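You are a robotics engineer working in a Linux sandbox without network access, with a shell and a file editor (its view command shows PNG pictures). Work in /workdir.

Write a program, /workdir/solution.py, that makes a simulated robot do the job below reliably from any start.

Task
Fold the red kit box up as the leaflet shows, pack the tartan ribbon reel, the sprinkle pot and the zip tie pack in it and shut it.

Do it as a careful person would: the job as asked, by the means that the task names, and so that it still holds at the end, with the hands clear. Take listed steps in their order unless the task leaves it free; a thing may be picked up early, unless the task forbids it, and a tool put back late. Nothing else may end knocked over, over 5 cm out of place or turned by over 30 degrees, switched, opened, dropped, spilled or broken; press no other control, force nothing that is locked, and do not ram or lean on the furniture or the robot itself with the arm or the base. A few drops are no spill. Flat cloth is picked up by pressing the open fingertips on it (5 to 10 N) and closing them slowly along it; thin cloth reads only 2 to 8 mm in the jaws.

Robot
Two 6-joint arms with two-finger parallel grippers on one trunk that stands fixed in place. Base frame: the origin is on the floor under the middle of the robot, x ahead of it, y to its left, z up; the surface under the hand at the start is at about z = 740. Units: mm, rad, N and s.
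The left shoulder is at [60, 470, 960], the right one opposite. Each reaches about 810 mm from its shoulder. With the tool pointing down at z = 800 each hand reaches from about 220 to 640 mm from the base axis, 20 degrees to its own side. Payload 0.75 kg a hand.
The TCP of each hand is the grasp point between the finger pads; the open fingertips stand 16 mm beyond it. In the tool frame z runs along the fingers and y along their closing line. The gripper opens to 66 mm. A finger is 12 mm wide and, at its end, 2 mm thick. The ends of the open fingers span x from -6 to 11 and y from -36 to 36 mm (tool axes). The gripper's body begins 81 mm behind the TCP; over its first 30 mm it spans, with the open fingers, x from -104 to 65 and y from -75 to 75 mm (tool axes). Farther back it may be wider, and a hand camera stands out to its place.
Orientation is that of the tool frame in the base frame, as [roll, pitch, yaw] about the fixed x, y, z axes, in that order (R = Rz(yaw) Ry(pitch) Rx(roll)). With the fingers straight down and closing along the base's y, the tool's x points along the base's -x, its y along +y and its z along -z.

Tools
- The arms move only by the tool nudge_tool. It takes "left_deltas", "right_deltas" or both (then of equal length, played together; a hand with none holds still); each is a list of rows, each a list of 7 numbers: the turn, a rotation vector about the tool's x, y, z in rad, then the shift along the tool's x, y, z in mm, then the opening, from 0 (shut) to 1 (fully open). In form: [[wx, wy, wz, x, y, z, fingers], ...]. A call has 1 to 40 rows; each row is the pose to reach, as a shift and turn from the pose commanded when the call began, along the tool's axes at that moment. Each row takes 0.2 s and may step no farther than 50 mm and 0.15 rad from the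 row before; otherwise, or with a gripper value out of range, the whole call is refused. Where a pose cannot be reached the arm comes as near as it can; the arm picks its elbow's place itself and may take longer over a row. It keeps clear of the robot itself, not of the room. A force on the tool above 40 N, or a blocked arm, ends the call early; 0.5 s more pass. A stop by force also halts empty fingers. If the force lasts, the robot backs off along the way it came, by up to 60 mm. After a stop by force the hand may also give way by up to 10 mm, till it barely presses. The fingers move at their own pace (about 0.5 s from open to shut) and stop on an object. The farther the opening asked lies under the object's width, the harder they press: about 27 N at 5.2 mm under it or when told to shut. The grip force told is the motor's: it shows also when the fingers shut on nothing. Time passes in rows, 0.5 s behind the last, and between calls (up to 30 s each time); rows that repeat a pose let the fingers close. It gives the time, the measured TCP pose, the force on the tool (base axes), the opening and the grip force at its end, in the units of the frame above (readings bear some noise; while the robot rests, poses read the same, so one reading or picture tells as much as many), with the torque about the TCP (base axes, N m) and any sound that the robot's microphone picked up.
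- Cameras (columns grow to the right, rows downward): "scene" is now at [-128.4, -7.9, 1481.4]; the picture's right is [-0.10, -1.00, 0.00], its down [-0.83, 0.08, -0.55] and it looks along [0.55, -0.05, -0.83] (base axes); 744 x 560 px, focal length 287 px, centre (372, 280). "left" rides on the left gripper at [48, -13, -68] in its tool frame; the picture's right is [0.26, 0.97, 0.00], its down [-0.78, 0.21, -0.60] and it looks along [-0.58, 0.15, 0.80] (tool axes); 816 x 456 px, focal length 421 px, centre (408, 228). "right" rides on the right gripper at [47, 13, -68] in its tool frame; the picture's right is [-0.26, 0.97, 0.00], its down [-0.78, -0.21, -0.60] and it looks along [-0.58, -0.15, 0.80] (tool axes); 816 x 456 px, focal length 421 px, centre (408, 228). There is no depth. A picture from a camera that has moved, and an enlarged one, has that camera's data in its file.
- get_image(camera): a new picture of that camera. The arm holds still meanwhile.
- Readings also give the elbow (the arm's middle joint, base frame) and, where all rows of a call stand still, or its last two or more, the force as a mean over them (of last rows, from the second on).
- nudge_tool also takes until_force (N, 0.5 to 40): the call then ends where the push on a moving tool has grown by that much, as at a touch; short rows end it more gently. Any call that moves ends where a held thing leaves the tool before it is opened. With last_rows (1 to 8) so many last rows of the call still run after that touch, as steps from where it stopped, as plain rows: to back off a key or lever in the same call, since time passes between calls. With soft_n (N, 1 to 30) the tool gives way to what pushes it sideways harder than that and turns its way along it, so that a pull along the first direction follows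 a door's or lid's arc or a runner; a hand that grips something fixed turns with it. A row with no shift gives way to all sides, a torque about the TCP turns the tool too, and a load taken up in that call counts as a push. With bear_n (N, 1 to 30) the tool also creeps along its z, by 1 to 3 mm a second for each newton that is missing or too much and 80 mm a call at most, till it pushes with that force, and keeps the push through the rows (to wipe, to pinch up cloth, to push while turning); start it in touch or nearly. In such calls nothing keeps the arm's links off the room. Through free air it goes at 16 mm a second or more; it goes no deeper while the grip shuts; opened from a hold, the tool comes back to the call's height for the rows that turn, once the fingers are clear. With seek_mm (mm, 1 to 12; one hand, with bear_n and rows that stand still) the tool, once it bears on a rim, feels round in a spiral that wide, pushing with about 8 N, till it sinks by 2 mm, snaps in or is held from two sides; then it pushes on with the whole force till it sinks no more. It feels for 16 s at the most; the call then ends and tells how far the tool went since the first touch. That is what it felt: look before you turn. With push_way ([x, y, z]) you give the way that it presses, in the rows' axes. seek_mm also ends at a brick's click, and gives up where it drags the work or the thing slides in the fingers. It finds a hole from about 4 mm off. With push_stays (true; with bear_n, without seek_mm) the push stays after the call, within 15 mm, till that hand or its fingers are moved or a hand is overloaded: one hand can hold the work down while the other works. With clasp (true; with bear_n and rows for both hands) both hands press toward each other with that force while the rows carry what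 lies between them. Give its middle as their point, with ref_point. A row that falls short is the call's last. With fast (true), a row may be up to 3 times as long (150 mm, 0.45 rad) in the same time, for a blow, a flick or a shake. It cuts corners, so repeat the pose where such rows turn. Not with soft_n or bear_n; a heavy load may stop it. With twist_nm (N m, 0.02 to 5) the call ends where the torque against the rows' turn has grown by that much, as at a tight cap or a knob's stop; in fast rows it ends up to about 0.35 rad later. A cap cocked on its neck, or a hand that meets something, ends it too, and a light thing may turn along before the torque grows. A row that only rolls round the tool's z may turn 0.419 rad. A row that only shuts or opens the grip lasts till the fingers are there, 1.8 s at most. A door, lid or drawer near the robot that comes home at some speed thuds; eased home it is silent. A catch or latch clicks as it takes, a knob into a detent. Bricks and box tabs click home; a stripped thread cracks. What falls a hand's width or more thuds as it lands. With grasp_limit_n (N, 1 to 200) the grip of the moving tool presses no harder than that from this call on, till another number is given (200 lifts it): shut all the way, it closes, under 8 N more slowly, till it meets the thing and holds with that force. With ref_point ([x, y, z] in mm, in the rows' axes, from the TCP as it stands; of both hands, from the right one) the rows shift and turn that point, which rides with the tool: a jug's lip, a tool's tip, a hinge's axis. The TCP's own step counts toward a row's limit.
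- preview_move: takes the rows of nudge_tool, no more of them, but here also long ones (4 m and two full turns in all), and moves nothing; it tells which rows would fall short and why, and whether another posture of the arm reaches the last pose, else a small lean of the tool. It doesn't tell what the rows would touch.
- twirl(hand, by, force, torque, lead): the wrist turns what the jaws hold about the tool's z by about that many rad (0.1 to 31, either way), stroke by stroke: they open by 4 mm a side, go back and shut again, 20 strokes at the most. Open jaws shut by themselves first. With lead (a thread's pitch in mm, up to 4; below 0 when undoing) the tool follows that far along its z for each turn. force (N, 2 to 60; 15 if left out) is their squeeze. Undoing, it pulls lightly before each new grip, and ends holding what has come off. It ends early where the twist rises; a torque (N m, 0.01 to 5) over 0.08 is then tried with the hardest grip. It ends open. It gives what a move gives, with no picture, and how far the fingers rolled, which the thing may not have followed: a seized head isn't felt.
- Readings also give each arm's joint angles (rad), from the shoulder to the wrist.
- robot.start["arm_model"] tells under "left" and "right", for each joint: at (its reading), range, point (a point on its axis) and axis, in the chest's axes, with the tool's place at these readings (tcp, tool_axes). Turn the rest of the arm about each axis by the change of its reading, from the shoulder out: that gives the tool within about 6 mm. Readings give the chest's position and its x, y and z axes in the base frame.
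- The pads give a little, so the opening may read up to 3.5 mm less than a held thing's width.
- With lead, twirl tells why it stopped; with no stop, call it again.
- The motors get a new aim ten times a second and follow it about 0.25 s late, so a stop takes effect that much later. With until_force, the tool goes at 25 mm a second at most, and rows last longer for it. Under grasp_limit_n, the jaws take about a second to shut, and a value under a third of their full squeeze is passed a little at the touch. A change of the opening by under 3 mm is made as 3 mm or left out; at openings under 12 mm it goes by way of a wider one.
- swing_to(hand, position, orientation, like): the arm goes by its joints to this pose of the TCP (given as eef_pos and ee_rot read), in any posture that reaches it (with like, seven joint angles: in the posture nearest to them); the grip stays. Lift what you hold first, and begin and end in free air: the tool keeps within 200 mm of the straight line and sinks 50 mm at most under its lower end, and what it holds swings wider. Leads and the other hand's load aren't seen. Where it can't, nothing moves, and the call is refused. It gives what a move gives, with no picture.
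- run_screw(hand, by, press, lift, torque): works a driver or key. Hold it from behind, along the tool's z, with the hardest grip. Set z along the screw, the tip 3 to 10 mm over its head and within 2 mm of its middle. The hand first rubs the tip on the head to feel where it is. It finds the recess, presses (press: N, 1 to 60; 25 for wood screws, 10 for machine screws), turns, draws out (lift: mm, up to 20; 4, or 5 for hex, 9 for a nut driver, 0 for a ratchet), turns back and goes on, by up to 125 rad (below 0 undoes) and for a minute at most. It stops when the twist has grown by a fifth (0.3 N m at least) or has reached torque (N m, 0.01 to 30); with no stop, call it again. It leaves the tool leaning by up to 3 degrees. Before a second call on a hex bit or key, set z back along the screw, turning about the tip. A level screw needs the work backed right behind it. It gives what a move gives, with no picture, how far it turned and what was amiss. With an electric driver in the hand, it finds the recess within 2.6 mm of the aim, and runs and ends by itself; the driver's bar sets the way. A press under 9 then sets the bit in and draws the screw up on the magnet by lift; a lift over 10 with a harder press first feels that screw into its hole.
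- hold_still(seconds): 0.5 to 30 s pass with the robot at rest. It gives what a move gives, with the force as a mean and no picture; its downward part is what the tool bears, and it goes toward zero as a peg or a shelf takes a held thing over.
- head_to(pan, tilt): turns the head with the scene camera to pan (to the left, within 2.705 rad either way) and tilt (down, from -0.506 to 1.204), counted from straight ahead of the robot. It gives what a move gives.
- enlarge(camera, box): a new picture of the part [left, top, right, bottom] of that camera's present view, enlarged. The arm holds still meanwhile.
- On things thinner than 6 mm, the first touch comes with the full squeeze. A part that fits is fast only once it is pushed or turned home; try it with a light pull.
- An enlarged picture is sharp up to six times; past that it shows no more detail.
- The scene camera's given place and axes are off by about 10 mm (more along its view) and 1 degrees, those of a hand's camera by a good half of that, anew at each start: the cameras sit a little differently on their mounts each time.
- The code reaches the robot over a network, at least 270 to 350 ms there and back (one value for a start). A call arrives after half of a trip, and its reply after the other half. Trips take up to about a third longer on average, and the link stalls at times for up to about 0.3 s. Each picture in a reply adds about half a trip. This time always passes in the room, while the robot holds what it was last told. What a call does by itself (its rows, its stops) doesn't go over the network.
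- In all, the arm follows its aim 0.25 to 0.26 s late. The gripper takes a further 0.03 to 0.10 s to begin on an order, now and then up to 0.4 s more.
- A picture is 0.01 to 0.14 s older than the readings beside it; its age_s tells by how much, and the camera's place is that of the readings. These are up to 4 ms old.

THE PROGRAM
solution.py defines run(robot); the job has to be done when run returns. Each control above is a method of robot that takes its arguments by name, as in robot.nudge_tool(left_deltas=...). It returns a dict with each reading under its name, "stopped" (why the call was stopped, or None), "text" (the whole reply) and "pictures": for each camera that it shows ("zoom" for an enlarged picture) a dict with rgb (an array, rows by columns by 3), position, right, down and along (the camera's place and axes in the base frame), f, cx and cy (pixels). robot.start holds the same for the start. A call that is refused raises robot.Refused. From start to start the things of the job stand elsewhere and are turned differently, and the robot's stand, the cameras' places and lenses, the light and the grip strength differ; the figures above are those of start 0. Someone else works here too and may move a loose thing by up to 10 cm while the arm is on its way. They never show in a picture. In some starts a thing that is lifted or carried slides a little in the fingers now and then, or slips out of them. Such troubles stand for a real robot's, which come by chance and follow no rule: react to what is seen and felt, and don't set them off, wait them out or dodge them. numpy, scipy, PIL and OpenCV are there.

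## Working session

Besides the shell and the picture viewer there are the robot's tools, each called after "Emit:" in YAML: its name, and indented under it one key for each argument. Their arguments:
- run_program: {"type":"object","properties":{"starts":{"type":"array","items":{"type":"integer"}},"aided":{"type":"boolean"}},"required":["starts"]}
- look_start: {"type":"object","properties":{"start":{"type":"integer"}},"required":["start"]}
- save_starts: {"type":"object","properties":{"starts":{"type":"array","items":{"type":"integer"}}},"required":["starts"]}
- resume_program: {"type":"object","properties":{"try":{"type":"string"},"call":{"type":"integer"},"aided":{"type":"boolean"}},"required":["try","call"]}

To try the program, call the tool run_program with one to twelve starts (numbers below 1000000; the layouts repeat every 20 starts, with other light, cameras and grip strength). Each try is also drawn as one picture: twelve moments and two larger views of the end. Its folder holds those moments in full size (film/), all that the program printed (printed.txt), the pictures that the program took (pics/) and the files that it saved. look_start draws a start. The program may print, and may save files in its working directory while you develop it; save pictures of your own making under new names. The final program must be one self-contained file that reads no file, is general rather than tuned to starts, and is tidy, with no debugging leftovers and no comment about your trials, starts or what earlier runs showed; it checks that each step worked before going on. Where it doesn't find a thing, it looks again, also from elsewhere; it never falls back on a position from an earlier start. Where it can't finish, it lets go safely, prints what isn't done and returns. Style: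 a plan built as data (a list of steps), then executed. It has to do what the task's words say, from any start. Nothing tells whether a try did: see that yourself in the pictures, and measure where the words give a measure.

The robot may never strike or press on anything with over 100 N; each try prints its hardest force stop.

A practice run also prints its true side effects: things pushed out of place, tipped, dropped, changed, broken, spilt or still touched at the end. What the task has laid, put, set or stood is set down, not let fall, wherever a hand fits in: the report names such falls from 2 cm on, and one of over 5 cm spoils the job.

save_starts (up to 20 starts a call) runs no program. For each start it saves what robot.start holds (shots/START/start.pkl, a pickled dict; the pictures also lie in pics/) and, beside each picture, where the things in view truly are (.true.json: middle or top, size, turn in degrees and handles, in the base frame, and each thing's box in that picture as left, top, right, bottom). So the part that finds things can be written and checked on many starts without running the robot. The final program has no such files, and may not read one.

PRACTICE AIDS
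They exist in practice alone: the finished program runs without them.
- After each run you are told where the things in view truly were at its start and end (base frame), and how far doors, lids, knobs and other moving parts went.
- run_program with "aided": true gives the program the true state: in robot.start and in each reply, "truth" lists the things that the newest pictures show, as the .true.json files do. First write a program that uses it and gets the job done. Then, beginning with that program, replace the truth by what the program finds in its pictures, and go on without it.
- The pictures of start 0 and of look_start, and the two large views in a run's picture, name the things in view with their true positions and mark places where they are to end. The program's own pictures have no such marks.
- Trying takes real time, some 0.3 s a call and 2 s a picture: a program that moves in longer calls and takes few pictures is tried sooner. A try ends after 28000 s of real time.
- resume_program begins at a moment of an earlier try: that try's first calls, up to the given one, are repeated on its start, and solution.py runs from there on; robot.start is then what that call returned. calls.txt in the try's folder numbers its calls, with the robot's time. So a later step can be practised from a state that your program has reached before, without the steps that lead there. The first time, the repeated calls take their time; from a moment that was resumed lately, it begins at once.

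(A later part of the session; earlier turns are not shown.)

```bash
cd /workdir && cat dev/kin.py dev/flat.py dev/rig.py
```

```text
import numpy as np
from scipy.spatial.transform import Rotation as Rot
SIGN={'left':-1.0,'right':1.0}
LO=np.array([-3.054,-1.815,0.035,-3.054,-1.832,-3.054]); HI=np.array([3.054,1.221,3.106,3.054,2.199,3.054])
TOOL=np.array([[0,0,1.],[0,1,0],[-1,0,0]])
def rx(a): c,s=np.cos(a),np.sin(a); return np.array([[1,0,0],[0,c,-s],[0,s,c]])
def ry(a): c,s=np.cos(a),np.sin(a); return np.array([[c,0,s],[0,1,0],[-s,0,c]])
def rz(a): c,s=np.cos(a),np.sin(a); return np.array([[c,-s,0],[s,c,0],[0,0,1]])
def pose(R,p):
    T=np.eye(4); T[:3,:3]=R; T[:3,3]=p; return T
def fk(hand,q,full=False):
    s=SIGN[hand]; o=np.array([60,-470*s,960.])
    R0=rz(s*q[0]); R1=R0@ry(q[1]); e=o+R1@[60,0,300.]
    R2=R1@ry(q[2]-np.pi/2); w=e+R2@[300,0,0.]
    R3=R2@rx(s*q[3]); R4=R3@ry(q[4]); R5=R4@rx(s*q[5])
    T=pose(R5@TOOL,w+R5@[200.,0,0])
    if full:
        return T,np.array([o,o,e,w,w,w]),np.array([[0,0,s],R0[:,1],R0[:,1],s*R2[:,0],R3[:,1],s*R4[:,0]])
    return T
def q6(r,hand): return np.array(r[hand+'_joint angles'])[[0,1,3,4,5,6]]
def read_pose(r,hand): return pose(Rot.from_euler('xyz',r[hand+'_ee_rot']).as_matrix(),r[hand+'_eef_pos'])
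UPPER=np.hypot(60,300); BEND=np.arctan2(60,300)
def ik(hand,T,near=None):
    """Joint angles (elbow up) for a tool pose, or None when out of reach."""
    s=SIGN[hand]; d=T[:3,3]-200*T[:3,2]-[60,-470*s,960.]
    r=np.hypot(d[0],d[1]); D=np.linalg.norm(d)
    if D>UPPER+299: return None
    t=np.pi/2-np.arctan2(d[2],r)-np.arccos(np.clip((UPPER**2+D*D-300**2)/(2*UPPER*D),-1,1))
    f=np.arctan2(UPPER*np.cos(t)-d[2],r-UPPER*np.sin(t))
    head=np.arctan2(d[1],d[0])
    M=(rz(head)@ry(f)).T@T[:3,:3]@TOOL.T
    b=np.arccos(np.clip(M[0,0],-1,1)); a=np.arctan2(M[1,0],-M[2,0]); c=np.arctan2(M[0,1],M[0,2])
    wrap=lambda v:(v+np.pi)%(2*np.pi)-np.pi
    qs=[np.array([s*head,t-BEND,f-t+BEND+np.pi/2,s*wrap(a+k*np.pi),b*(1-2*k),s*wrap(c+k*np.pi)]) for k in (0,1)]
    return qs[0] if near is None else min(qs,key=lambda q:np.abs(q-near).sum())
def margin(q): return -1 if q is None else min((q-LO).min(),(HI-q).min())
def jac(hand,q,off=(0,0,0)):
    T,o,a=fk(hand,q,True); p=(T@[*off,1])[:3]
    return np.r_[np.cross(a,p-o).T/1000,a.T]
import cv2
from scipy.optimize import least_squares
HALF=[(0,-207.5),(35,-207.5),(37,-210.5),(69,-210.5),(71,-207.5),(90.3,-207.5),(93,-159.5),(93,-152.6),(97.5,-152.6),None,
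 (99.5,-152.6),(99.5,-157.3),(134.5,-157.3),(144.3,-138),(144.3,-98.3),(146.6,-98.3),(146.6,98.3),(144.6,98.3),(144.6,137),(135,156.3),(99.3,156.3),None,
 (92,158.5),(100,160),(109,166),(117.5,176),(126,189.5),(134.5,206),(134.5,322.5),(92,338.5),(92,346),(86.5,346),(75.5,389),(0,389),None,
 (34.5,-97),(34.5,-92.5),(71,-92.5),(71,-97),(34.5,-97)]
def flat_samples(gap=4.0):
    P=[];N=[]
    for a,b in zip(HALF[:-1],HALF[1:]):
        if a is None or b is None: continue
        a=np.array(a,float);b=np.array(b,float);l=np.linalg.norm(b-a)
        if l<4: continue
        n=max(1,int(l/gap)); t=(np.arange(n)+.5)/n; d=(b-a)/l
        for s in(1,-1):
            P.append((a+t[:,None]*(b-a))*[s,1]); N.append(np.tile([d[1]*s,-d[0]],(n,1)))
    P=np.concatenate(P);N=np.concatenate(N)
    return np.c_[P,np.full(len(P),3.0)],np.c_[N,np.zeros(len(N))]
def cam_pose(p): return pose(np.array([p['right'],p['down'],p['along']]).T,p['position'])
def proj(p,C,X):
    d=(X-C[:3,3])@C[:3,:3]; z=np.maximum(d[...,2],1)
    return np.stack([p['cx']+p['f']*d[...,0]/z,p['cy']+p['f']*d[...,1]/z],-1)
def twist(x): return pose(Rot.from_rotvec(x[:3]).as_matrix(),x[3:6])
def samp(im,uv):
    uv=(uv-0.5).astype(np.float32); return cv2.remap(im,uv[...,0],uv[...,1],cv2.INTER_LINEAR,borderMode=cv2.BORDER_REPLICATE)
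def prep(p):
    im=cv2.GaussianBlur(p['rgb'].astype(np.float32),(0,0),0.8)
    red=im[...,0]-im[...,1]; tot=im.sum(2)
    card=((red>0.18*tot+6)&(im[...,0]>70)).astype(np.uint8)
    dark=cv2.morphologyEx((im.max(2)<62).astype(np.uint8),cv2.MORPH_OPEN,np.ones((9,9),np.uint8))
    dark=cv2.dilate(dark,np.ones((9,9),np.uint8))
    return dict(red=red,card=card,dark=dark)
def match(p,F,C,P,N,reach):
    uv=proj(p,C,P); t=proj(p,C,P+np.cross(N,[0,0,1.])*.5)-uv; n=np.c_[t[:,1],-t[:,0]]; n/=np.linalg.norm(n,axis=1)[:,None]+1e-9
    n*=np.sign(((proj(p,C,P+N*.5)-uv)*n).sum(1))[:,None]
    h,w=F['red'].shape; ok=(uv[:,0]>3)&(uv[:,0]<w-3)&(uv[:,1]>3)&(uv[:,1]<h-3)&((P-C[:3,3])@C[:3,2]>30)
    i=np.nonzero(ok)[0]
    if len(i)==0: return i,uv[i],n[i]
    s=np.arange(-reach-3,reach+3.1,1.0); pts=uv[i,None]+s[None,:,None]*n[i,None]
    v=samp(F['red'],pts); card=samp(F['card'].astype(np.float32),pts); dark=samp(F['dark'].astype(np.float32),pts)
    g=v[:,2:-4]-v[:,4:-2]
    good=(card[:,:-6]>.9)&(card[:,6:]<.1)&(dark[:,3:-3]<.1)&(g>12)&(v[:,6:]<0.45*v[:,:-6])
    good&=(pts[:,3:-3,0]>3)&(pts[:,3:-3,0]<w-3)&(pts[:,3:-3,1]>3)&(pts[:,3:-3,1]<h-3)
    sc=np.where(good,g/(1+(s[3:-3]/reach)**2),0); k=sc.argmax(1); r=np.arange(len(i)); keep=(sc[r,k]>0)&(k>0)&(k<sc.shape[1]-1)
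    k=np.clip(k,1,sc.shape[1]-2); a,b,c=g[r,k-1],g[r,k],g[r,k+1]
    off=s[3:-3][k]+np.clip(0.5*(a-c)/np.minimum(a-2*b+c,-1e-3),-1,1)
    return i[keep],(uv[i]+off[:,None]*n[i])[keep],n[i][keep]
def fit_cam(p,C,reaches=(60,40,25,12,6,4),prior=(0.1,20)):
    F=prep(p); P,N=flat_samples(2.0); x=np.zeros(6); sg=np.array([prior[0]]*3+[prior[1]]*3)
    for reach in reaches:
        i,m,n=match(p,F,C@twist(x),P,N,reach)
        if len(i)<10: return None
        f=lambda x:np.r_[((proj(p,C@twist(x),P[i])-m)*n).sum(1),x/sg*min(reach/4,6)]
        o=least_squares(f,x,loss='cauchy',f_scale=reach/6,x_scale=sg); x=o.x
    cov=np.linalg.inv(o.jac.T@o.jac)
    return C@twist(x),(i,m,n),np.sqrt(np.mean(np.minimum(o.fun[:-6]**2,4))),np.sqrt(np.diag(cov))
def overlay(p,C,M=None):
    im=p['rgb'].copy(); P,N=flat_samples(2.0)
    for u in proj(p,C,P[(P-C[:3,3])@C[:3,2]>30]): cv2.circle(im,(int(u[0]),int(u[1])),1,(0,255,255),-1)
    if M is not None:
        for u in M[1]: cv2.circle(im,(int(u[0]),int(u[1])),1,(0,0,255),-1)
    return im
import pickle,base64
np.set_printoptions(suppress=True,linewidth=200)
def inv(T):
    o=np.eye(4); o[:3,:3]=T[:3,:3].T; o[:3,3]=-T[:3,:3].T@T[:3,3]; return o
DOWN=np.diag([-1.,1,-1])
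def rotvec(R): return Rot.from_matrix(R).as_rotvec()
def orient(yaw=0,lean=0,toward=0):
    t=np.radians(toward)
    return Rot.from_rotvec(np.radians(lean)*np.array([np.sin(t),-np.cos(t),0])).as_matrix()@rz(np.radians(yaw))@DOWN
def between(A,B,t): return pose(A[:3,:3]@Rot.from_rotvec(rotvec(A[:3,:3].T@B[:3,:3])*t).as_matrix(),A[:3,3]+(B[:3,3]-A[:3,3])*t)
def steps(A,B,step,turn): return int(max(1,np.ceil(np.linalg.norm(B[:3,3]-A[:3,3])/step-1e-6),np.ceil(np.linalg.norm(rotvec(A[:3,:3].T@B[:3,:3]))/turn)))
def fill(A,B,step,turn):
    n=steps(A,B,step,turn); return [between(A,B,k/n) for k in range(1,n+1)]
def project(p,X):
    d=np.asarray(X)-p['position']; z=d@p['along']
    return np.stack([p['cx']+p['f']*(d@p['right'])/z,p['cy']+p['f']*(d@p['down'])/z],-1)
def weight(h,q):
    T,o,a=fk(h,q,True); lev=lambda c,j:(a[j,1]*(c[0]-o[j,0])-a[j,0]*(c[1]-o[j,1]))*9.81e-3
    C=[(0.9,o[2],2),(0.55,o[3],4),(0.9,T[:3,3]-110*T[:3,2]-8*T[:3,0],6)]
    return np.array([sum(m*lev(c,j) for m,c,n in C if j<n) for j in range(6)])
SAG=np.array([0,2.85,1.5,9,5,0])*1e-3; BAND=np.array([3,12.5,8,3,5,3.3])*1e-3; BANDL=np.array([0,1.,0,0,0,0])*1e-3
STIFF=np.array([150,265,227,100,150,30.])
class Arm:
    def __init__(s,h,r):
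        s.h=h; s.cmd=read_pose(r,h); s.q=ik(h,s.cmd); s.way=np.zeros(6); s.grip=1.0; s.push=np.zeros(3)
        s.offs=np.zeros(6); s.tool=np.eye(4); s.mount0=inv(s.cmd)@cam_pose(r['pictures'][h]); s.mount=s.mount0.copy()
    def goal(s): return fk(s.h,s.q+s.offs)@s.tool
    def solve(s,T,near=None): return ik(s.h,T@inv(s.tool),near)
    def command(s,q,push=None):
        s.way=np.clip(s.way+(q-s.q)/0.0015,-1,1); s.q=q; t=weight(s.h,q)
        if push is not None: s.push=np.array(push,float)
        return fk(s.h,q-SAG*t+s.way*(BAND+BANDL*np.abs(t))+jac(s.h,q,(2,0,15))[:3].T@s.push/STIFF)
class Rig:
    def __init__(s,robot,state=None):
        s.robot=robot; s.r=robot.start; s.log=[]; s.n=0
        if state: s.__dict__.update(state); return
        s.arm={h:Arm(h,s.r) for h in SIGN}; s.scene0={k:v for k,v in s.r['pictures']['scene'].items() if k!='rgb'}
    def mark(s,name):
        st={k:v for k,v in s.__dict__.items() if k not in('robot','r','log')}; st['arm']={h:a.__dict__ for h,a in s.arm.items()}
        pickle.dump(st,open(f'state_{name}.pkl','wb')); print('MARK',name,s.n)
    def call(s,name,**kw):
        r=getattr(s.robot,name)(**kw); s.n+=1
        if 't' in r:
            s.r=r
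            extra=[l for l in r['text'].split('\n') if not l.startswith(('t:','left_','right_','chest','head')) and 'joints allow' not in l]
            if extra: print('  #',s.n,extra)
        return r
    def where(s,h):
        a=s.arm[h]; q=ik(h,read_pose(s.r,h),q6(s.r,h)); q=q6(s.r,h) if q is None else q
        return fk(h,q+a.offs)@a.tool
    def swing(s,h,T):
        a=s.arm[h]; q=a.solve(T)-a.offs; C=a.command(q)
        s.call('swing_to',hand=h,position=[float(v) for v in C[:3,3]],orientation=[float(v) for v in Rot.from_matrix(C[:3,:3]).as_euler('xyz')],like=[float(v) for v in np.insert(q,2,0)]); a.cmd=C
    def play(s,paths,grips={},pushes={},**kw):
        n=max(len(P) for P in paths.values()); C={}; G={}
        for h,P in paths.items():
            a=s.arm[h]; qs=[]; q=a.q+a.offs
            for T in P:
                q=a.solve(T,q)
                if margin(q)<0.03: raise ValueError(f'no way {h} {T[:3,3]} {q}')
                qs.append(q-a.offs)
            F=np.array(pushes.get(h,a.push),float); F=F if F.ndim>1 else np.tile(F,(len(qs),1))
            C[h]=[a.command(q,f) for q,f in zip(qs,F)]; C[h]+=[C[h][-1]]*(n-len(P))
            g=grips.get(h,a.grip); G[h]=list(g)+[g[-1]]*(n-len(g)) if np.ndim(g) else [g]*n; a.grip=G[h][-1]
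        rows=[]; last={h:s.arm[h].cmd for h in C}
        for k in range(n):
            m=max(steps(last[h],C[h][k],48,0.145) for h in C)
            for j in range(1,m+1): rows.append({h:(between(last[h],C[h][k],j/m),G[h][k]) for h in C})
            last={h:C[h][k] for h in C}
        for k in range(0,len(rows),40):
            args={}
            for h in C:
                I=inv(s.arm[h].cmd); R=[]
                for row in rows[k:k+40]:
                    D=I@row[h][0]; R.append([*map(float,rotvec(D[:3,:3])),*map(float,D[:3,3]),float(row[h][1])])
                args[h+'_deltas']=R; s.arm[h].cmd=row[h][0]
            s.call('nudge_tool',**args,**kw)
            if s.r['stopped']: print('stopped',s.r['stopped']); return
    def path(s,h,Ts,step=20,turn=0.1):
        P=[]; A=s.arm[h].goal()
        for T in Ts: P+=fill(A,T,step,turn); A=T
        return P
    def move(s,h,Ts,grip=None,step=20,turn=0.1,hold=0,push=None,**kw):
        if not isinstance(Ts,list): Ts=[Ts]
        s.play({h:s.path(h,Ts,step,turn)+[Ts[-1]]*hold},{} if grip is None else {h:grip},{} if push is None else {h:push},**kw)
    def jpath(s,h,T):
        a=s.arm[h].q+s.arm[h].offs; b=ik(h,T); assert margin(b)>0.03,b
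        n=int(np.ceil(max(np.abs(b-a).max()/0.11,np.linalg.norm(T[:3,3]-fk(h,a)[:3,3])/38,steps(fk(h,a),T,38,0.125))))
        return [fk(h,a+(b-a)*k/n) for k in range(1,n+1)]
    def jmove(s,h,T,grip=None,hold=0): s.play({h:s.jpath(h,T)+[T]*hold},{} if grip is None else {h:grip})
    def shot(s,cam,tag='',box=None):
        r=s.call('get_image',camera=cam) if box is None else s.call('enlarge',camera=cam,box=[int(v) for v in box])
        p=list(r['pictures'].values())[0]
        s.log.append(dict(tag=tag,cam=cam,box=box,pic=p,r={k:v for k,v in s.r.items() if k not in('pictures','text')},truth=r.get('truth'),n=s.n))
        return p
    def zoom(s,X,half,tag=''):
        c=project(s.scene0,X); half=half*s.scene0['f']/np.linalg.norm(X-s.scene0['position'])
        c=np.clip(c,[half,half*.75],[744-half,560-half*.75])
        return s.shot('scene',tag,[c[0]-half,c[1]-half*.75,c[0]+half,c[1]+half*.75])
    def save(s): pickle.dump(s.log,open('log.pkl','wb'))
def restore(robot):
    st=pickle.loads(base64.b64decode(STATE)); arms={}
    for h,d in st['arm'].items(): arms[h]=Arm.__new__(Arm); arms[h].__dict__.update(d)
    st['arm']=arms; return Rig(robot,st)
```

```bash
cd /workdir && cat dev/fing.py dev/cal.py dev/tools.py dev/model.py
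```

```text
FINGER=np.array([-2.84,7.06,-0.19,1.56,0.365,0.194,0.459,0.103,15.62])
def finger_pts(F,side,gap,back=38):
    x0,x1,y0,y1,sx0,sx1,sy1,sy0,z=F
    return np.array([[x,side*(gap/2+y),z-d] for d in(0,back) for x in(x0-sx0*d,x1+sx1*d) for y in(y0+sy0*d,y1+sy1*d)])
def finger_edges(p,M,F,gap):
    out=[]
    for side in(1,-1):
        uv=proj(p,M,finger_pts(F,side,gap)); H=cv2.convexHull(uv.astype(np.float32),returnPoints=False)[:,0]
        out+=[(side,a,b) for a,b in zip(H,np.roll(H,-1)) if min(a,b)<4]
    return out
def finger_match(p,M,F,gap,reach):
    im=cv2.GaussianBlur(p['rgb'].max(2).astype(np.float32),(0,0),.8); h,w=im.shape; out=[]; s=np.arange(-reach-3,reach+3.1)
    for side,a,b in finger_edges(p,M,F,gap):
        uv=proj(p,M,finger_pts(F,side,gap)); d=uv[b]-uv[a]; l=np.linalg.norm(d); n=np.array([d[1],-d[0]])/l
        if n@(uv[a]-uv.mean(0))<0: n=-n
        k=int(min(l/3,25))
        if k<1: continue
        c=uv[a]+((np.arange(k)+.5)/k)[:,None]*d; c=c[(c[:,0]>reach)&(c[:,0]<w-reach)&(c[:,1]>reach)&(c[:,1]<h-reach)]
        if not len(c): continue
        v=samp(im,c[:,None]+s[None,:,None]*n); g=v[:,2:-4]*-1+v[:,4:-2]
        sc=np.where((v[:,:-6]<70)&(v[:,6:]>v[:,:-6]+45),g,0); j=sc.argmax(1); r=np.arange(len(c)); ok=(sc[r,j]>0)&(j>0)&(j<sc.shape[1]-1); j=np.clip(j,1,sc.shape[1]-2)
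        off=s[3:-3][j]+np.clip(.5*(g[r,j-1]-g[r,j+1])/np.minimum(g[r,j-1]-2*g[r,j]+g[r,j+1],-1e-3),-1,1)
        if ok.any(): out.append((side,a,b,(c+off[:,None]*n)[ok]))
    return out
def finger_res(p,M,F,gap,matches):
    U={s:proj(p,M,finger_pts(F,s,gap)) for s in(1,-1)}; out=[np.zeros(0)]
    for side,a,b,m in matches:
        d=U[side][b]-U[side][a]; out.append((m-U[side][a])@np.array([d[1],-d[0]])/np.linalg.norm(d))
    return np.concatenate(out)
PARK={'left':pose(DOWN,[330,480,1000]),'right':pose(DOWN,[330,-560,1000])}
def boxpose(x): return pose(rz(x[2]),[x[0],x[1],740])
def solve_mount(a,pics):
    x=np.zeros(6); sg=np.r_[[.012]*3,[4]*3]
    for reach in(30,14,6,3):
        FM=[finger_match(p,a.mount0@twist(x),FINGER,gap,reach) for p,gap in pics]
        o=least_squares(lambda x:np.concatenate([finger_res(p,a.mount0@twist(x),FINGER,gap,m) for (p,gap),m in zip(pics,FM)]+[x/sg]),x,x_scale=sg,loss='cauchy',f_scale=reach/4); x=o.x
    a.mount=a.mount0@twist(x); print(a.h,'mount',np.degrees(x[:3]).round(2),x[3:].round(1),len(o.fun),o.fun.std().round(2))
def solve_cal(g,views,x0):
    P,N=flat_samples(2.0); sg=np.r_[15,15,.03,np.tile(np.r_[[.02]*6,.005,.005,.001,2,2,1],2)]
    def f(x):
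        I=inv(boxpose(x)); Y={'left':x[3:15],'right':x[15:]}
        return np.concatenate([((proj(p,I@fk(h,q+Y[h][:6])@twist(Y[h][6:])@g.arm[h].mount,P[i])-m)*n).sum(1)*np.sqrt(12/len(i)) for h,p,q,(i,m,n) in views]+[(x-x0)/sg*0.7])
    o=least_squares(f,x0,x_scale=sg); x=o.x; g.B=boxpose(x)
    for h,y in(('left',x[3:15]),('right',x[15:])): g.arm[h].offs=y[:6]; g.arm[h].tool=twist(y[6:])
    return x,np.sqrt(np.mean(o.fun**2)*len(o.fun)/12/len(views))
def pick_views(g,h,count):
    rng=np.random.default_rng(0); a=g.arm[h]; P,N=flat_samples(8.0); P=P@g.B[:3,:3].T+g.B[:3,3]; C=[]; K=dict(f=421,cx=408,cy=228)
    while len(C)<60:
        R=orient(rng.uniform(-150,150),rng.uniform(0,35),rng.uniform(0,360)); p=(g.B@[rng.uniform(-130,130),rng.uniform(-200,200),rng.uniform(70,170),1])[:3]; T=pose(R,p); q=ik(h,T)
        if margin(q)<0.3 or q[2]<0.6 or q[4]<0.5 or p[0]<270 or (T@[0,0,-200,1])[0]<230 or margin(ik(h,raised(T,max(880,p[2]))))<0.2: continue
        uv=proj(K,T@a.mount,P); vis=(uv[:,0]>0)&(uv[:,0]<816)&(uv[:,1]>0)&(uv[:,1]<np.where(np.abs(uv[:,0]-408)<130,456,110))&((P-(T@a.mount)[:3,3])@(T@a.mount)[:3,2]>50)
        if vis.sum()>55: C.append((T,q))
    info=np.eye(6)*1e-3; out=[]
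    for k in range(count):
        Js=[jac(h,q)*np.array([1,1,1,.1,.1,.1])[:,None] for T,q in C]
        i=int(np.argmax([np.linalg.slogdet(info+J.T@J)[1] for J in Js])); info+=Js[i].T@Js[i]; out.append(C.pop(i))
    return [T for T,q in sorted(out,key=lambda c:c[1][5])]
def calibrate(g,b0):
    x0=np.r_[b0,np.zeros(24)]; g.B=boxpose(x0); views=[]
    for h in SIGN: g.swing(h,PARK[h])
    flat=g.zoom((g.B@[0,90,0,1])[:3],360,'flat')
    for h in('right','left'):
        a=g.arm[h]; pics=[]
        for k,T in enumerate(pick_views(g,h,8)):
            travel(g,h,T,880,grip=[1,.6][k%2],hold=3); p=g.shot(h,'cal'); pics.append((p,g.r[h+'_opening']))
            if k in(1,7): solve_mount(a,pics)
            q=ik(h,cam_pose(p)@inv(a.mount0),q6(g.r,h)); o=fit_cam(p,inv(g.B)@fk(h,q+a.offs)@a.tool@a.mount)
            if o is None or o[2]>0.6: print('bad view'); continue
            views.append((h,p,q,o[1])); x,rms=solve_cal(g,views,x0)
        print(h,len(views),round(rms,2))
        travel(g,h,PARK[h],900)
    print('box',x[:2].round(1),np.degrees(x[2]).round(2),[(np.degrees(y[:9]).round(2),y[9:].round(1)) for y in(x[3:15],x[15:])])
    o=fit_cam(flat,inv(g.B)@cam_pose(flat),prior=(0.02,10)); g.scene=g.B@o[0]
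def unit(v): v=np.array(v,float); return v/np.linalg.norm(v)
def frame(z,y):
    z=unit(z); y=unit(np.array(y,float)-z*(z@np.array(y,float))); return np.array([np.cross(y,z),y,z]).T
def tan(a): return np.tan(np.radians(a))
def put(g,R,p,off=(2.1,0,15.6)):
    """tool pose with the tool point off at box point p, box orientation R"""
    return g.B@pose(R,np.array(p,float)-R@np.array(off,float))
def raised(T,z): return pose(T[:3,:3],[T[0,3],T[1,3],z])
def travel(g,h,T,z=870,grip=None,hold=0):
    a=g.arm[h]; G=a.goal(); P=g.path(h,[raised(G,max(z,G[2,3]))],30); U=raised(T,max(z,T[2,3]))
    A=ik(h,P[-1],a.q); Bq=ik(h,U); assert margin(Bq)>0.03,(h,Bq)
    n=int(max(np.abs(A-Bq).max()/0.11,np.linalg.norm(U[:3,3]-P[-1][:3,3])/38))+1
    P+=[fk(h,A+(Bq-A)*k/n) for k in range(1,n+1)]+fill(U,T,22,.1)+[T]*hold
    g.play({h:P},{} if grip is None else {h:grip})
def angles(g):
    out={}
    for t in g.log[-1]['truth'] or []:
        if 'now' in t and abs(t['now'])>0: out[t['name'][12:]]=t['now']
        if t['name']=='red kit box': out['box']=(*t['centre'],t['yaw'],t['tilt'])
    return out
def tipbox(g,h,off=(2.1,0,15.6)): return (inv(g.B)@g.where(h)@[*off,1])[:3].round(1)
def look(g,tag,p=(0,0,0),half=170,hand=None):
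    if hand: g.shot(hand,tag)
    g.zoom((g.B@[*p,1])[:3],half,tag); print(tag,angles(g))
def arc(c,r,a0,a1,n,u):
    """points about the hinge point c; u is the flat panel's direction"""
    return [np.array(c,float)+r*(np.cos(a)*np.array(u,float)+np.sin(a)*np.array([0,0,1.])) for a in np.radians(np.linspace(a0,a1,n))]
def bdir(g,v): return g.B[:3,:3]@np.array(v,float)
def hold(g,h,R,p,N=10):
    travel(g,h,put(g,R,[p[0],p[1],16]),grip=0); g.move(h,put(g,R,[p[0],p[1],4]),step=4)
    g.play({h:[g.arm[h].goal()]*4},{},{h:[[0,0,-N*k/3] for k in(1,2,3,3)]}); print('hold',tipbox(g,h),g.r[h+'_wrist_force'])
def rebox(g):
    t=[t for t in g.log[-1]['truth'] if t['name']=='red kit box']
    if t: g.B=boxpose([t[0]['centre'][0],t[0]['centre'][1],np.radians(t[0]['yaw'])])
def pick(g,h,R,p,off):
    best=None
    for s in(1,-1):
        Rr=R@np.diag([s,s,1.]); o=(off[0],off[1]*s,off[2]); q=ik(h,put(g,Rr,p,o))
        if q is not None and (best is None or abs(q[5])<best[0]): best=(abs(q[5]),Rr,o)
    return best[1:]
def span(g,A,Bp,x,s=1):
    """tool pose and opening with the two fingertips at box points A and Bp; x = hinge direction"""
    A=np.array(A,float);Bp=np.array(Bp,float); y=unit(Bp-A); z=np.cross(x,y); z=z if z[2]<0 else -z
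    return put(g,frame(z,s*y),(A+Bp)/2),np.linalg.norm(Bp-A)/66
def under(c,u,L,a,th,d):
    """fingertip place that holds a panel (hinge c, flat direction u, length L) at angle a from below"""
    u=np.array(u,float); up=np.array([0,0,1.]); a=np.radians(a); t=np.radians(th+6)
    e=np.cos(a)*u+np.sin(a)*up; n=np.sin(a)*u-np.cos(a)*up; f=-np.sin(t)*u-np.cos(t)*up
    return np.array(c,float)+L*e+1.5*n+d*(f if a+t<np.pi/2 else -e)
UP=np.array([0,0,1.])
def both(half): return half+[(-x,y) for x,y in half[::-1]]
PANELS={'base':(None,(0,0),(0,1),both([(96.4,-101.7),(96.4,101.7)])),
 'front wall':('base',(0,-101.7),(0,-1),both([(97.5,-152.6),(97.5,-101.7)])),
 'wall top':('front wall',(0,-152.6),(0,-1),both([(93,-159.5),(93,-152.6)])),
 'inner wall':('wall top',(0,-159.5),(0,-1),both([(90.3,-207.5),(93,-159.5)])),
 'back wall':('base',(0,101.7),(0,1),both([(96,101.7),(96,152.7)])),
 'lid':('back wall',(0,152.7),(0,1),both([(92,152.7),(92,346)])),
 'lid flap':('lid',(0,346),(0,1),both([(86.5,346),(75.5,389)]))}
for name,s in(('right',1),('left',-1)):
    flip=lambda P:[(s*x,y) for x,y in P][::s]
    PANELS[name+' side']=('base',(s*96.4,0),(s,0),flip([(96.4,-98.3),(146.6,-98.3),(146.6,98.3),(96.4,98.3)]))
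    PANELS[name+' front ear']=(name+' side',(s*121,-98.3),(0,-1),flip([(99.4,-157.3),(134.5,-157.3),(144.3,-138),(144.3,-98.3),(99.4,-98.3)]))
    PANELS[name+' back ear']=(name+' side',(s*121,98.3),(0,1),flip([(99.4,98.3),(144.5,98.3),(144.5,137),(135,156.3),(99.4,156.3)]))
    PANELS[name+' lid wing']=('lid',(s*92,250),(s,0),flip([(92,158.5),(100,160),(109,166),(117.5,176),(126,189.5),(134.5,206),(134.5,322.5),(92,338.5)]))
def turn(axis,deg): return Rot.from_rotvec(np.radians(deg)*np.array(axis,float)).as_matrix()
def frames(A):
    """Pose of each panel in the box frame, for hinge angles A in degrees."""
    F={}
    for name,(parent,c,u,_) in PANELS.items():
        if parent is None: F[name]=np.eye(4); continue
        R=turn(np.cross([*u,0],UP),A[name]); c=np.array([*c,1.5]); F[name]=F[parent]@pose(R,c-R@c)
    return F
def apply(T,P): return np.asarray(P,float)@T[:3,:3].T+T[:3,3]
FLAT={n:0.0 for n in PANELS if n!='base'}
def box_distance(P,lo,hi):
    d=np.maximum(np.array(lo)-P,P-np.array(hi)); return np.linalg.norm(np.maximum(d,0),axis=-1)+np.minimum(d.max(-1),0)
def hand_points(h,w):
    """Outline points of the hand in the tool frame; the first 16 are near the fingertips."""
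    P=[(x,s*(w/2+y),15.6-d) for d in(0,10,22,36,50,66,86) for s in(1,-1) for x in(-2.84-.365*min(d,70),7.06+.194*d) for y in(.1*d,1.75+.46*min(d,62))]
    P+=[(x,y,z) for x in(-25,25) for y in np.linspace(-75,75,7) for z in(-76,-102)]
    P+=[(x,13*SIGN[h]+y,z) for x,z in((38,-62),(65,-82),(60,-110)) for y in(-22,22)]
    P+=[(x,y,z) for x in(-104,-65) for y in(-30,30) for z in(-90,-135)]
    return np.array(P,float)
def arm_spheres(h,q,w):
    T,o,_=fk(h,q,True)
    S=[(0,s*(w/2+y),z,r) for s in(1,-1) for y,z,r in((2,8,8),(7,-12,14),(13,-35,21),(17,-60,27))]
    S+=[(0,y,-88,28) for y in(-55,-28,0,28,55)]+[(48,13*SIGN[h],-84,30),(-48,0,-112,32),(-80,0,-112,32),(0,0,-125,42),(0,0,-165,42),(0,0,-205,48)]
    S=np.array(S,float); fore=o[3]+np.array([.15,.35,.55,.75,1])[:,None]*(o[2]-o[3])
    return np.r_[np.c_[apply(T,S[:,:3]),S[:,3]],np.c_[fore,[45]*5]]
def sphere_gap(A,B):
    return (np.linalg.norm(A[:,None,:3]-B[None,:,:3],axis=-1)-A[:,None,3]-B[None,:,3]).min()
```

```bash
cd /workdir && cat dev/plan.py dev/moves.py dev/e12.py dev/e11.py dev/e5.py dev/mont.py dev/show.py dev/dry.py
```

```text
from collections import namedtuple
from itertools import product
TABLE=740.0
Key=namedtuple('Key','T gap push step rest')
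OTHER={'left':'right','right':'left'}
class Stuck(Exception): pass
def key(R,p,off,gap,push=(0,0,0),step=6,rest=0):
    """Tool pose in the box frame that has the tool point off at p."""
    return Key(pose(R,np.array(p,float)-R@np.array(off,float)),gap,np.array(push,float),step,rest)
def tip(gap,side=0): return np.array([2.1,side*gap/2,15.6])
def shoulder(h): return np.array([60,-470*SIGN[h],960.])
def room_gap(g,h,T,w,skip=(),A=None):
    """Least distance of the hand from the platform, the things on the table and the raised panels."""
    P=apply(T,hand_points(h,w))
    d=[box_distance(P,(-400,-700,0),(176,700,833)).min(),P[24:,2].min()-TABLE]
    d+=[box_distance(apply(inv(F),P),lo,hi).min() for F,lo,hi in g.things.values()]
    Q=apply(inv(g.B),P)
    for name,F in frames(A or g.A).items():
        O=np.array(PANELS[name][3])
        if name not in skip and apply(F,np.c_[O,np.full(len(O),3)])[:,2].max()>8:
            d.append(box_distance(apply(inv(F),Q),[*O.min(0),0],[*O.max(0),3]).min())
    return min(d)
def strain(h,q):
    """How awkward a posture is; infinite where it is of no use."""
    if q is None or margin(q)<0.1 or q[2]<0.5 or q[4]<0.25: return np.inf
    return (max(0,1.2-q[2])/0.35)**2+(max(0,0.55-q[4])/0.2)**2+(max(0,0.35-margin(q))/0.2)**2+(max(0,abs(q[3])-0.8)/0.6)**2
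def rate(g,h,keys,skip=(),least=4):
    cost=0; spheres=[]; last=None; gap=np.inf
    for k in keys[::max(1,len(keys)//7)]+keys[-1:]:
        T=g.B@k.T; q=ik(h,T); cost=max(cost,strain(h,q))
        if cost==np.inf or(last is not None and np.abs(q-last)[[3,5]].max()>2): return np.inf,None
        gap=min(gap,room_gap(g,h,T,k.gap,skip))
        if gap<least: return np.inf,None
        spheres.append(arm_spheres(h,q,k.gap)); last=q
    return cost+(max(0,16-gap)/6)**2,np.concatenate(spheres)
def ranked(g,options,skip=(),least=4,count=40):
    out=[]
    for h,keys,cost,tag in options:
        c,S=rate(g,h,keys,skip,least)
        if c<np.inf: out.append((c+cost,h,keys,tag,S))
    return sorted(out,key=lambda o:o[0])[:count]
def apart(A,B):
    gap=sphere_gap(A,B); return np.inf if gap<6 else(max(0,35-gap)/12)**2
def best_pair(work,holds,extra=lambda w,h:0):
    best=(np.inf,None,None)
    for w,h in product(work,holds):
        c=w[0]+h[0]
        if w[1]!=h[1] and c<best[0]:
            c+=extra(w[3],h[3])
            if c<best[0]: c+=apart(w[4],h[4])
            if c<best[0]: best=(c,w,h)
    if best[1] is None: raise Stuck('no posture for the two hands')
    print('  pair %.1f'%best[0],*['%s %.1f %s'%(o[1][0],o[0],short(o[3])) for o in best[1:]],'gap',round(sphere_gap(best[1][4],best[2][4])))
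    return best[1],best[2]
def joint_path(h,qa,qb):
    n=int(max(np.abs(qa-qb).max()/0.11,steps(fk(h,qa),fk(h,qb),38,0.125)))+1
    return [fk(h,qa+(qb-qa)*k/n) for k in range(1,n+1)]
def lifted(T,dz): return pose(T[:3,:3],T[:3,3]+dz*UP)
def route(g,h,T,w):
    """A free way to T: up, across by the joints, down."""
    a=g.arm[h]; o=g.arm[OTHER[h]]; other=arm_spheres(o.h,o.q+o.offs,66*o.grip); G=a.goal()
    def free(P,room=14): return all(room_gap(g,h,X,w)>room and sphere_gap(arm_spheres(h,ik(h,X),w),other)>8 for X in P[:-1])
    for via in([],[SIDE[h]],[PARK[h]]):
        for z in(0,810,840,870,910,960,1020,1080):
            ends=[raised(G,max(z,G[2,3]))]+[raised(V,max(z,V[2,3])) for V in via]+[raised(T,max(z,T[2,3]))]; Q=[ik(h,E) for E in ends]
            if any(margin(q)<0.06 or q[2]<0.3 for q in Q) or(z==0 and min(G[2,3],T[2,3])<810): continue
            P=[X for qa,qb in zip(Q,Q[1:]) for X in joint_path(h,qa,qb)]
            if free(P): return fill(G,ends[0],25,.1)+P+fill(ends[-1],T,22,.1)
    raise Stuck(f'no free way for the {h} hand')
SIDE={'left':pose(DOWN,[340,260,960]),'right':pose(DOWN,[340,-380,960])}
def go(g,h,T,gap,rest=0):
    a=g.arm[h]; P=route(g,h,T,max(gap,66*a.grip))+[T]*rest
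    g.play({h:P},{h:[a.grip]*2+[gap/66]},{h:np.zeros(3)})
def rows(g,h,keys):
    a=g.arm[h]; P=[]; W=[]; F=[]; T=a.goal(); w=66*a.grip; f=a.push
    for k in keys:
        E=g.B@k.T; e=g.B[:3,:3]@k.push; n=max(steps(T,E,k.step,k.step/90),int(np.linalg.norm(e-f)/6+.99))
        for t in np.minimum(np.arange(1,n+1+k.rest)/n,1): P.append(between(T,E,t)); W.append((w+(k.gap-w)*t)/66); F.append(f+(e-f)*t)
        T,w,f=E,k.gap,e
    return P,W,F
def stroke(g,h,keys,**kw):
    P,W,F=rows(g,h,keys); g.play({h:P},{h:W},{h:F},**kw)
def reach(g,h,keys): go(g,h,g.B@keys[0].T,keys[0].gap)
def leaning(lean,toward,flip):
    """Tool orientation leaning back toward a bearing in the box frame, closing across the lean."""
    d=np.array([np.cos(np.radians(toward)),np.sin(np.radians(toward)),0]); return frame(-d*tan(lean)-UP,flip*np.cross(UP,d))
def hold_keys(R,p,gap,force):
    low=(R@np.array([[-2.84,7.06],[0,0],[15.6,15.6]]))[2].argmin(); off=[(-2.84,7.06)[low],0,15.6]
    return [key(R,[*p,22],off,gap),key(R,[*p,4],off,gap),key(R,[*p,3],off,gap,(0,0,-force))]
def holds(g,hands,spots,force,gap=60,count=60):
    out=[]
    for h,p in product(hands,spots):
        d=(inv(g.B)@[*shoulder(h),1])[:2]-p; home=np.degrees(np.arctan2(d[1],d[0]))
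        out+=[(h,hold_keys(leaning(lean,home+swing,flip),p,gap,force),(lean/45)**2,(p,lean,swing,flip)) for lean,swing,flip in product((12,24,34,44),(-45,-20,0,25),(1,-1))]
    return ranked(g,out,count=count*len(spots))
def press(g,hold):
    h,keys=hold[1:3]; reach(g,h,keys); stroke(g,h,keys[1:])
def let_go(g,h,dz=25):
    a=g.arm[h]; T=inv(g.B)@a.goal(); z=np.zeros(3)
    stroke(g,h,[Key(T,66*a.grip,z,6,0),Key(lifted(T,dz),66*a.grip,z,12,0)])
def truth(g,tag='',show=True):
    g.zoom((g.B@[0,40,0,1])[:3],290,tag); T={t['name'][12:]:t for t in g.log[-1]['truth'] if t['name'].startswith('red kit box')}
    for n,t in T.items():
        if 'now' in t: g.A[n]=t['now']
    F=frames(g.A); X=np.array([apply(F[n],[*PANELS[n][1],1.5]) if 'wing' not in n and 'ear' not in n else None for n in T if n in FLAT and 'wing' not in n and 'ear' not in n]+[[0,0,1.5]]*('' in T))
    Y=np.array([T[n]['pivot'] for n in T if n in FLAT and 'wing' not in n and 'ear' not in n]+([T['']['centre']] if '' in T else []))
    x=np.r_[g.B[:2,3],np.arctan2(g.B[1,0],g.B[0,0])]
    if len(X)>1: x=least_squares(lambda x:(apply(boxpose(x),X)-Y)[:,:2].ravel(),x).x; g.B=boxpose(x)
    if show: print(tag,x[:2].round(1),round(np.degrees(x[2])%360,1),T.get('',{}).get('tilt'),{n.replace('right','R').replace('left','L').replace(' ',''):round(a) for n,a in g.A.items() if abs(a)>.5},'unseen',[n for n in FLAT if n not in T and abs(g.A[n])>.5])
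def cheat_things(g,leaf,tray):
    g.things={'leaflet':(pose(rz(np.radians(leaf[2]-270))@ry(np.radians(20)),[leaf[0]-118,leaf[1],TABLE]),(0,-215,-5),(60,215,285)),
              'tray':(pose(rz(np.radians(tray[2])),[tray[0],tray[1],TABLE]),(-140,-80,0),(140,80,12)),
              'items':(pose(rz(np.radians(tray[2])),[tray[0],tray[1],TABLE]),(-118,-56,0),(118,56,31))}
def short(t): return '('+','.join(short(v) for v in t)+')' if isinstance(t,(tuple,list,np.ndarray)) else t if isinstance(t,str) else '%g'%round(float(t),1)
def side_keys(s,y,lean,flip,later):
    c=np.array([s*96.4,y,1.5]); u=np.array([s,0,0.]); L=50.2
    R=frame(-u*tan(3)-[0,tan(lean),0]-UP,flip*u); low=(R@np.array([[-2.84,7.06],[0,0],[15.6,15.6]]))[2].argmin()
    off=lambda gap:[(-2.84,7.06)[low],flip*gap/2,15.6]
    edge=lambda a:c+L*(np.cos(np.radians(a))*u+np.sin(np.radians(a))*UP)-2.5*UP
    K=lambda p,push=(0,0,0),step=6,gap=66,rest=0:key(R,p,off(gap),gap,push,step,rest)
    first=[K(edge(0)+9*u+20*UP),K(edge(0)+8*u,-5*UP,4,rest=1),K(edge(0),-13*u-6*UP,2,rest=1)]
    first+=[K(edge(a),-13*u,2.5) for a in(4,12,20,28,34)]+[K(edge(24),-7*u,4),K(edge(18)+3*u,step=4),K(edge(10)+7*u,step=4)]
    c[1]=later; first+=[K(edge(0)+7*u+4*UP,step=10,rest=1)]
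    second=[K(under(c,u,L,a,3,12),-3*(np.sin(np.radians(max(a,60)))*u-np.cos(np.radians(max(a,90)))*UP),5,gap=66-a/5) for a in(15,30,45,60,75,90,105,120,135)]
    second+=[second[-1]._replace(rest=2)]+[K(under(c,u,L,a,3,12),step=10,gap=40) for a in(110,85,60)]+[K(c+30*u+62*UP,step=10,gap=40)]
    return first,second
def fold_side(g,name):
    s=1 if name=='right' else -1; skip=[name+n for n in(' side',' front ear',' back ear')]; ys=(-80,-40,0,40,80)
    tags=[(h,(y,lean*SIGN[h],flip,np.clip(y+on*SIGN[h],-85,85))) for h,y,lean,flip,on in product(SIGN,ys,(0,8,16),(1,-1),(0,45))]
    work=[(h,sum(side_keys(s,*t),[]),(t[1]/10)**2+abs(t[3]-t[0])/90,t) for h,t in tags]
    w,hold=best_pair(ranked(g,work,skip,least=2,count=80),holds(g,SIGN,[(-s*x,y) for y in ys for x in(45,)],24),lambda w,h:((w[0]-h[0][1])/15)**2)
    press(g,hold); h=w[1]; first,second=side_keys(s,*w[3]); reach(g,h,first); stroke(g,h,first[1:]); truth(g,'broken')
    stroke(g,h,second); truth(g,name+' side'); let_go(g,hold[1])
def ear_keys(g,name,end,lean,toward,flip):
    s=1 if name=='right' else -1; F=frames(g.A)[name+' side']; e=1 if end=='back' else -1
    R=leaning(lean,toward,flip); c=apply(F,[s*126,e*98.3,1.5]); out=np.array([0,e,0.]); inward=F[:3,2]
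    at=lambda a,r=42:c+r*(np.cos(np.radians(a))*out+np.sin(np.radians(a))*inward)
    start=g.A[f'{name} {end} ear']
    K=lambda p,step=9,rest=0:key(R,p,tip(0),0,step=step,rest=rest)
    return [K(at(start-28)+35*UP),K(at(start-28))]+[K(at(a)) for a in np.linspace(start-10,146,8)]+[K(at(146),rest=1),K(at(115)),K(at(85)),K(at(60)),K(at(60)+35*UP,14)]
def fold_ear(g,name,end):
    skip=[name+' side',f'{name} {end} ear']; work=[]; e=1 if end=='back' else -1; s=1 if name=='right' else -1
    for h in SIGN:
        d=(inv(g.B)@[*shoulder(h),1])[:2]-[s*80,e*98]; home=np.degrees(np.arctan2(d[1],d[0]))
        work+=[(h,ear_keys(g,name,end,lean,home+swing,flip),(lean/20)**2,(lean,swing,flip)) for lean,swing,flip in product((3,15,27),(-40,0,40),(1,-1))]
    w,hold=best_pair(ranked(g,work,skip),holds(g,SIGN,[(0,-e*y) for y in(0,50)]+[(-s*30,-e*50)],16))
    press(g,hold); reach(g,w[1],w[2]); stroke(g,w[1],w[2][1:]); truth(g,f'{name} {end} ear'); let_go(g,hold[1])
def run(robot):
    g=restore(robot); g.A=dict(FLAT); cheat_things(g,(682,-47,269),(399,225,178))
    try:
        for n in('left','right'): fold_side(g,n); g.mark(n)
        for n,e in product(('left','right'),('front','back')): fold_ear(g,n,e)
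        g.mark('ears')
    finally: g.save()
def run(robot):
    g=restore(robot)
    try:
        h='right'; y=60; c=[-96.4,y,1.5]; u=[-1,0,0]
        def rep(tag):
            w=g.r[h+'_opening']/2; print(tag,tipbox(g,h,(2.1,np.sign(off[1])*w,15.6)),g.r[h+'_opening'],g.r[h+'_grasp_force'],g.r[h+'_wrist_force'],end=' '); look(g,tag)
        th=10
        R,off=pick(g,h,frame([tan(th),0,-1],[1,0,0]),[-150,y,0],(2.1,-30,15.6))
        g.move(h,[put(g,R,under(c,u,50.2,b,th,12),off) for b in (80,60,40)],step=8,hold=2,push=[0,0,0]); rep('free')
        g.move('left',raised(g.arm['left'].goal(),790),push=[0,0,0])
        hold(g,'left',frame([-tan(15),tan(35),-1],[0.5,1,0])@rz(np.pi*0),[50,-60],20) if 0 else hold(g,'left',(inv(g.B)@g.arm['left'].goal())[:3,:3],[60,-50],20)
        a0=40
        for a,wait in ((120,0),(120,20),(135,0),(150,0),(165,0)):
            g.move(h,[put(g,R,under(c,u,50.2,b,th,12),off) for b in np.arange(a0,a+1,5)],step=5,hold=2,push=bdir(g,[4*np.sin(np.radians(a)),0,4*np.cos(np.radians(a))])); rep(f'{a}')
            if wait: g.call('hold_still',seconds=wait); rep('waited')
            a0=50
            g.move(h,[put(g,R,under(c,u,50.2,b,th,12),off) for b in np.arange(a,a0-1,-10)],step=8,hold=2,push=[0,0,0]); rep(f'{a} off')
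        g.call('hold_still',seconds=25); look(g,'later')
        g.mark('side')
    finally: g.save()
def run(robot):
    g=Rig(robot); b=[t for t in robot.start['truth'] if t['name']=='red kit box'][0]
    try: calibrate(g,[b['centre'][0],b['centre'][1],np.radians(b['yaw'])]); g.mark('cal')
    finally: g.save()
import sys,pickle,numpy as np,cv2
def montage(ims,cols,w,out,labels=None):
    ims=[cv2.resize(i,(w,int(round(i.shape[0]*w/i.shape[1]))),interpolation=cv2.INTER_AREA) for i in ims]
    h=max(i.shape[0] for i in ims); rows=(len(ims)+cols-1)//cols
    W=np.zeros((rows*h,cols*w,3),np.uint8)
    for k,i in enumerate(ims):
        y,x=(k//cols)*h,(k%cols)*w; W[y:y+i.shape[0],x:x+w]=i
        if labels: cv2.putText(W,str(labels[k]),(x+3,y+14),0,0.45,(255,255,0),1,cv2.LINE_AA)
    cv2.imwrite(out,W[:,:,::-1])
if __name__=='__main__':
    L=pickle.load(open(sys.argv[1]+'/log.pkl','rb')); idx=eval(sys.argv[2]) if sys.argv[2]!='all' else range(len(L))
    montage([L[i]['pic']['rgb'] for i in idx],int(sys.argv[3]),int(sys.argv[4]),'pics/m.png',[f"{i} {L[i]['tag']}" for i in idx])
import sys,pickle
exec(open('dev/kin.py').read()); exec(open('dev/flat.py').read()); exec(open('dev/rig.py').read()); exec(open('dev/model.py').read())
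from mont import montage
L=pickle.load(open(sys.argv[1]+'/log.pkl','rb')); ims=[]
for i in eval(sys.argv[2]):
    l=L[i]; p=l['pic']; im=cv2.resize(p['rgb'],None,fx=1.3,fy=1.3); 
    for h in SIGN:
        q=q6(l['r'],h); w=l['r'][h+'_opening']
        for u in project(p,apply(fk(h,q),hand_points(h,w)))*1.3: cv2.circle(im,(int(u[0]),int(u[1])),2,(255,255,0),-1)
        for s in arm_spheres(h,q,w):
            u=project(p,s[:3])*1.3; cv2.circle(im,(int(u[0]),int(u[1])),int(1.3*s[3]*p['f']/((s[:3]-p['position'])@p['along'])),(0,255,255),1)
    ims.append(im)
montage(ims,2,960,'pics/m.png')
# dry run of solution.py with a fake robot: planning only
import time,sys
exec(open('solution.py').read())
class Fake:
    start={}
    def __getattr__(s,n): return lambda **k:{'t':0,'text':'t:','stopped':None,'pictures':{}}
SET={'side':75,'ear':85}
def truth(g,tag='',show=True):
    if tag in g.A: g.A[tag]=SET.get(tag.split()[-1],45)
    print(tag,g.n,round(time.time()-t0,1))
Rig.mark=lambda s,n:None; Rig.save=lambda s:None; Rig.shot=lambda s,*a,**k:None
t0=time.time(); run(Fake())
```

View /workdir/start0/pics/000_scene.png

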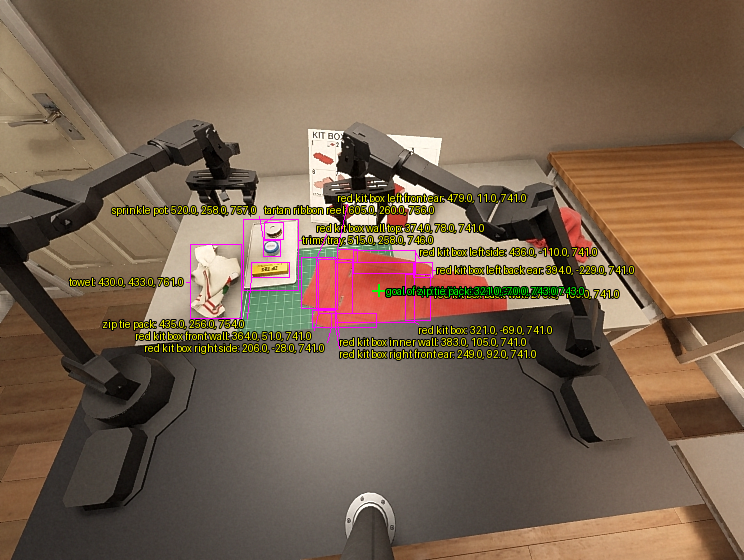

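```bash
cd /workdir && cat > dev/lay.py <<'E'
import json,glob
for s in range(20):
    f=glob.glob(f'shots/{s}/**/*scene*.true.json',recursive=True)[0]; T=json.load(open(f)); T=T if isinstance(T,list) else T.get('things',T)
    d={t['name']:t for t in T}
    def g(k):
        t=[v for n,v in d.items() if n==k or (k=='leaf' and 'leaf' in n)]
        return '%4d %4d %3d'%(*(t[0].get('centre') or t[0].get('top'))[:2],t[0]['yaw']%360) if t else '      -      '
    print('%2d'%s,'box',g('red kit box'),'| tray',g('trims tray'),'| leaf',g('leaf'),'|',[ (n[:6],[int(v) for v in t['centre'][:2]]) for n,t in d.items() if not n.startswith('red kit') and n not in('trims tray','zip tie pack','sprinkle pot','tartan ribbon reel') and 'leaf' not in n and 'centre' in t and 'goal' not in n])
E
python3 dev/lay.py; sed -n 1,12p runs/024_start14/printed.txt | cut -c1-220
```

```text
 0 box  321  -69 160 | tray  515  258  91 | leaf       -       | [('towel', [430, 433])]
 1 box  410 -230 165 | tray  416  136 272 | leaf       -       | [('towel', [480, 333])]
 2 box  318 -115 197 | tray  460  251  93 | leaf       -       | [('towel', [430, 433])]
 3 box  358 -177 163 | tray  402  147 269 | leaf       -       | []
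 4 box  290 -155 166 | tray  417  180  96 | leaf  622 -226 277 | [('towel', [430, 383])]
 5 box  429 -118 186 | tray  417  196 277 | leaf       -       | [('towel', [530, 384])]
 6 box  360 -143 159 | tray  414  167 264 | leaf       -       | [('towel', [430, 383])]
 7 box  400 -136 180 | tray  383  240 276 | leaf       -       | [('towel', [480, 433])]
 8 box  327 -245 183 | tray  419   92 100 | leaf       -       | [('towel', [430, 283])]
 9 box  407 -102 212 | tray  415  201 263 | leaf       -       | [('towel', [530, 383])]
10 box  380 -127 177 | tray  394  258 268 | leaf       -       | [('towel', [480, 433])]
11 box  304 -124 161 | tray  381  188 264 | leaf       -       | [('towel', [430, 383])]
12 box  331 -275 170 | tray  463   92 268 | leaf       -       | []
13 box  331  -87 160 | tray  393  222 271 | leaf       -       | []
14 box  374  -83 180 | tray  399  225 268 | leaf       -       | [('towel', [480, 433])]
15 box  375 -118 195 | tray  390  196 265 | leaf       -       | [('towel', [430, 383])]
16 box  358  -45 155 | tray  486  281  82 | leaf       -       | [('towel', [480, 483])]
17 box  292 -130 151 | tray  424  185  89 | leaf       -       | [('towel', [430, 383])]
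18 box  416  -93 151 | tray  391  297 278 | leaf       -       | [('towel', [480, 483])]
19 box  439 -287 179 | tray  465   77 273 | leaf  707 -277 270 | []
  pair 2.9 r 1.3 (40,0,-1,85) l 1.6 ((45,40),44,25,-1) gap 34
broken [369.6 -85.7] 179.8 0 {'Lside': 5} unseen []
left side [369.1 -87.3] 179.3 0 {'Lside': 62} unseen []
MARK left 45
Traceback (most recent call last):
  File "solution.py", line 520, in run
    for n in('left','right'): fold_side(g,n); g.mark(n)
                              ~~~~~~~~~^^^^^
```

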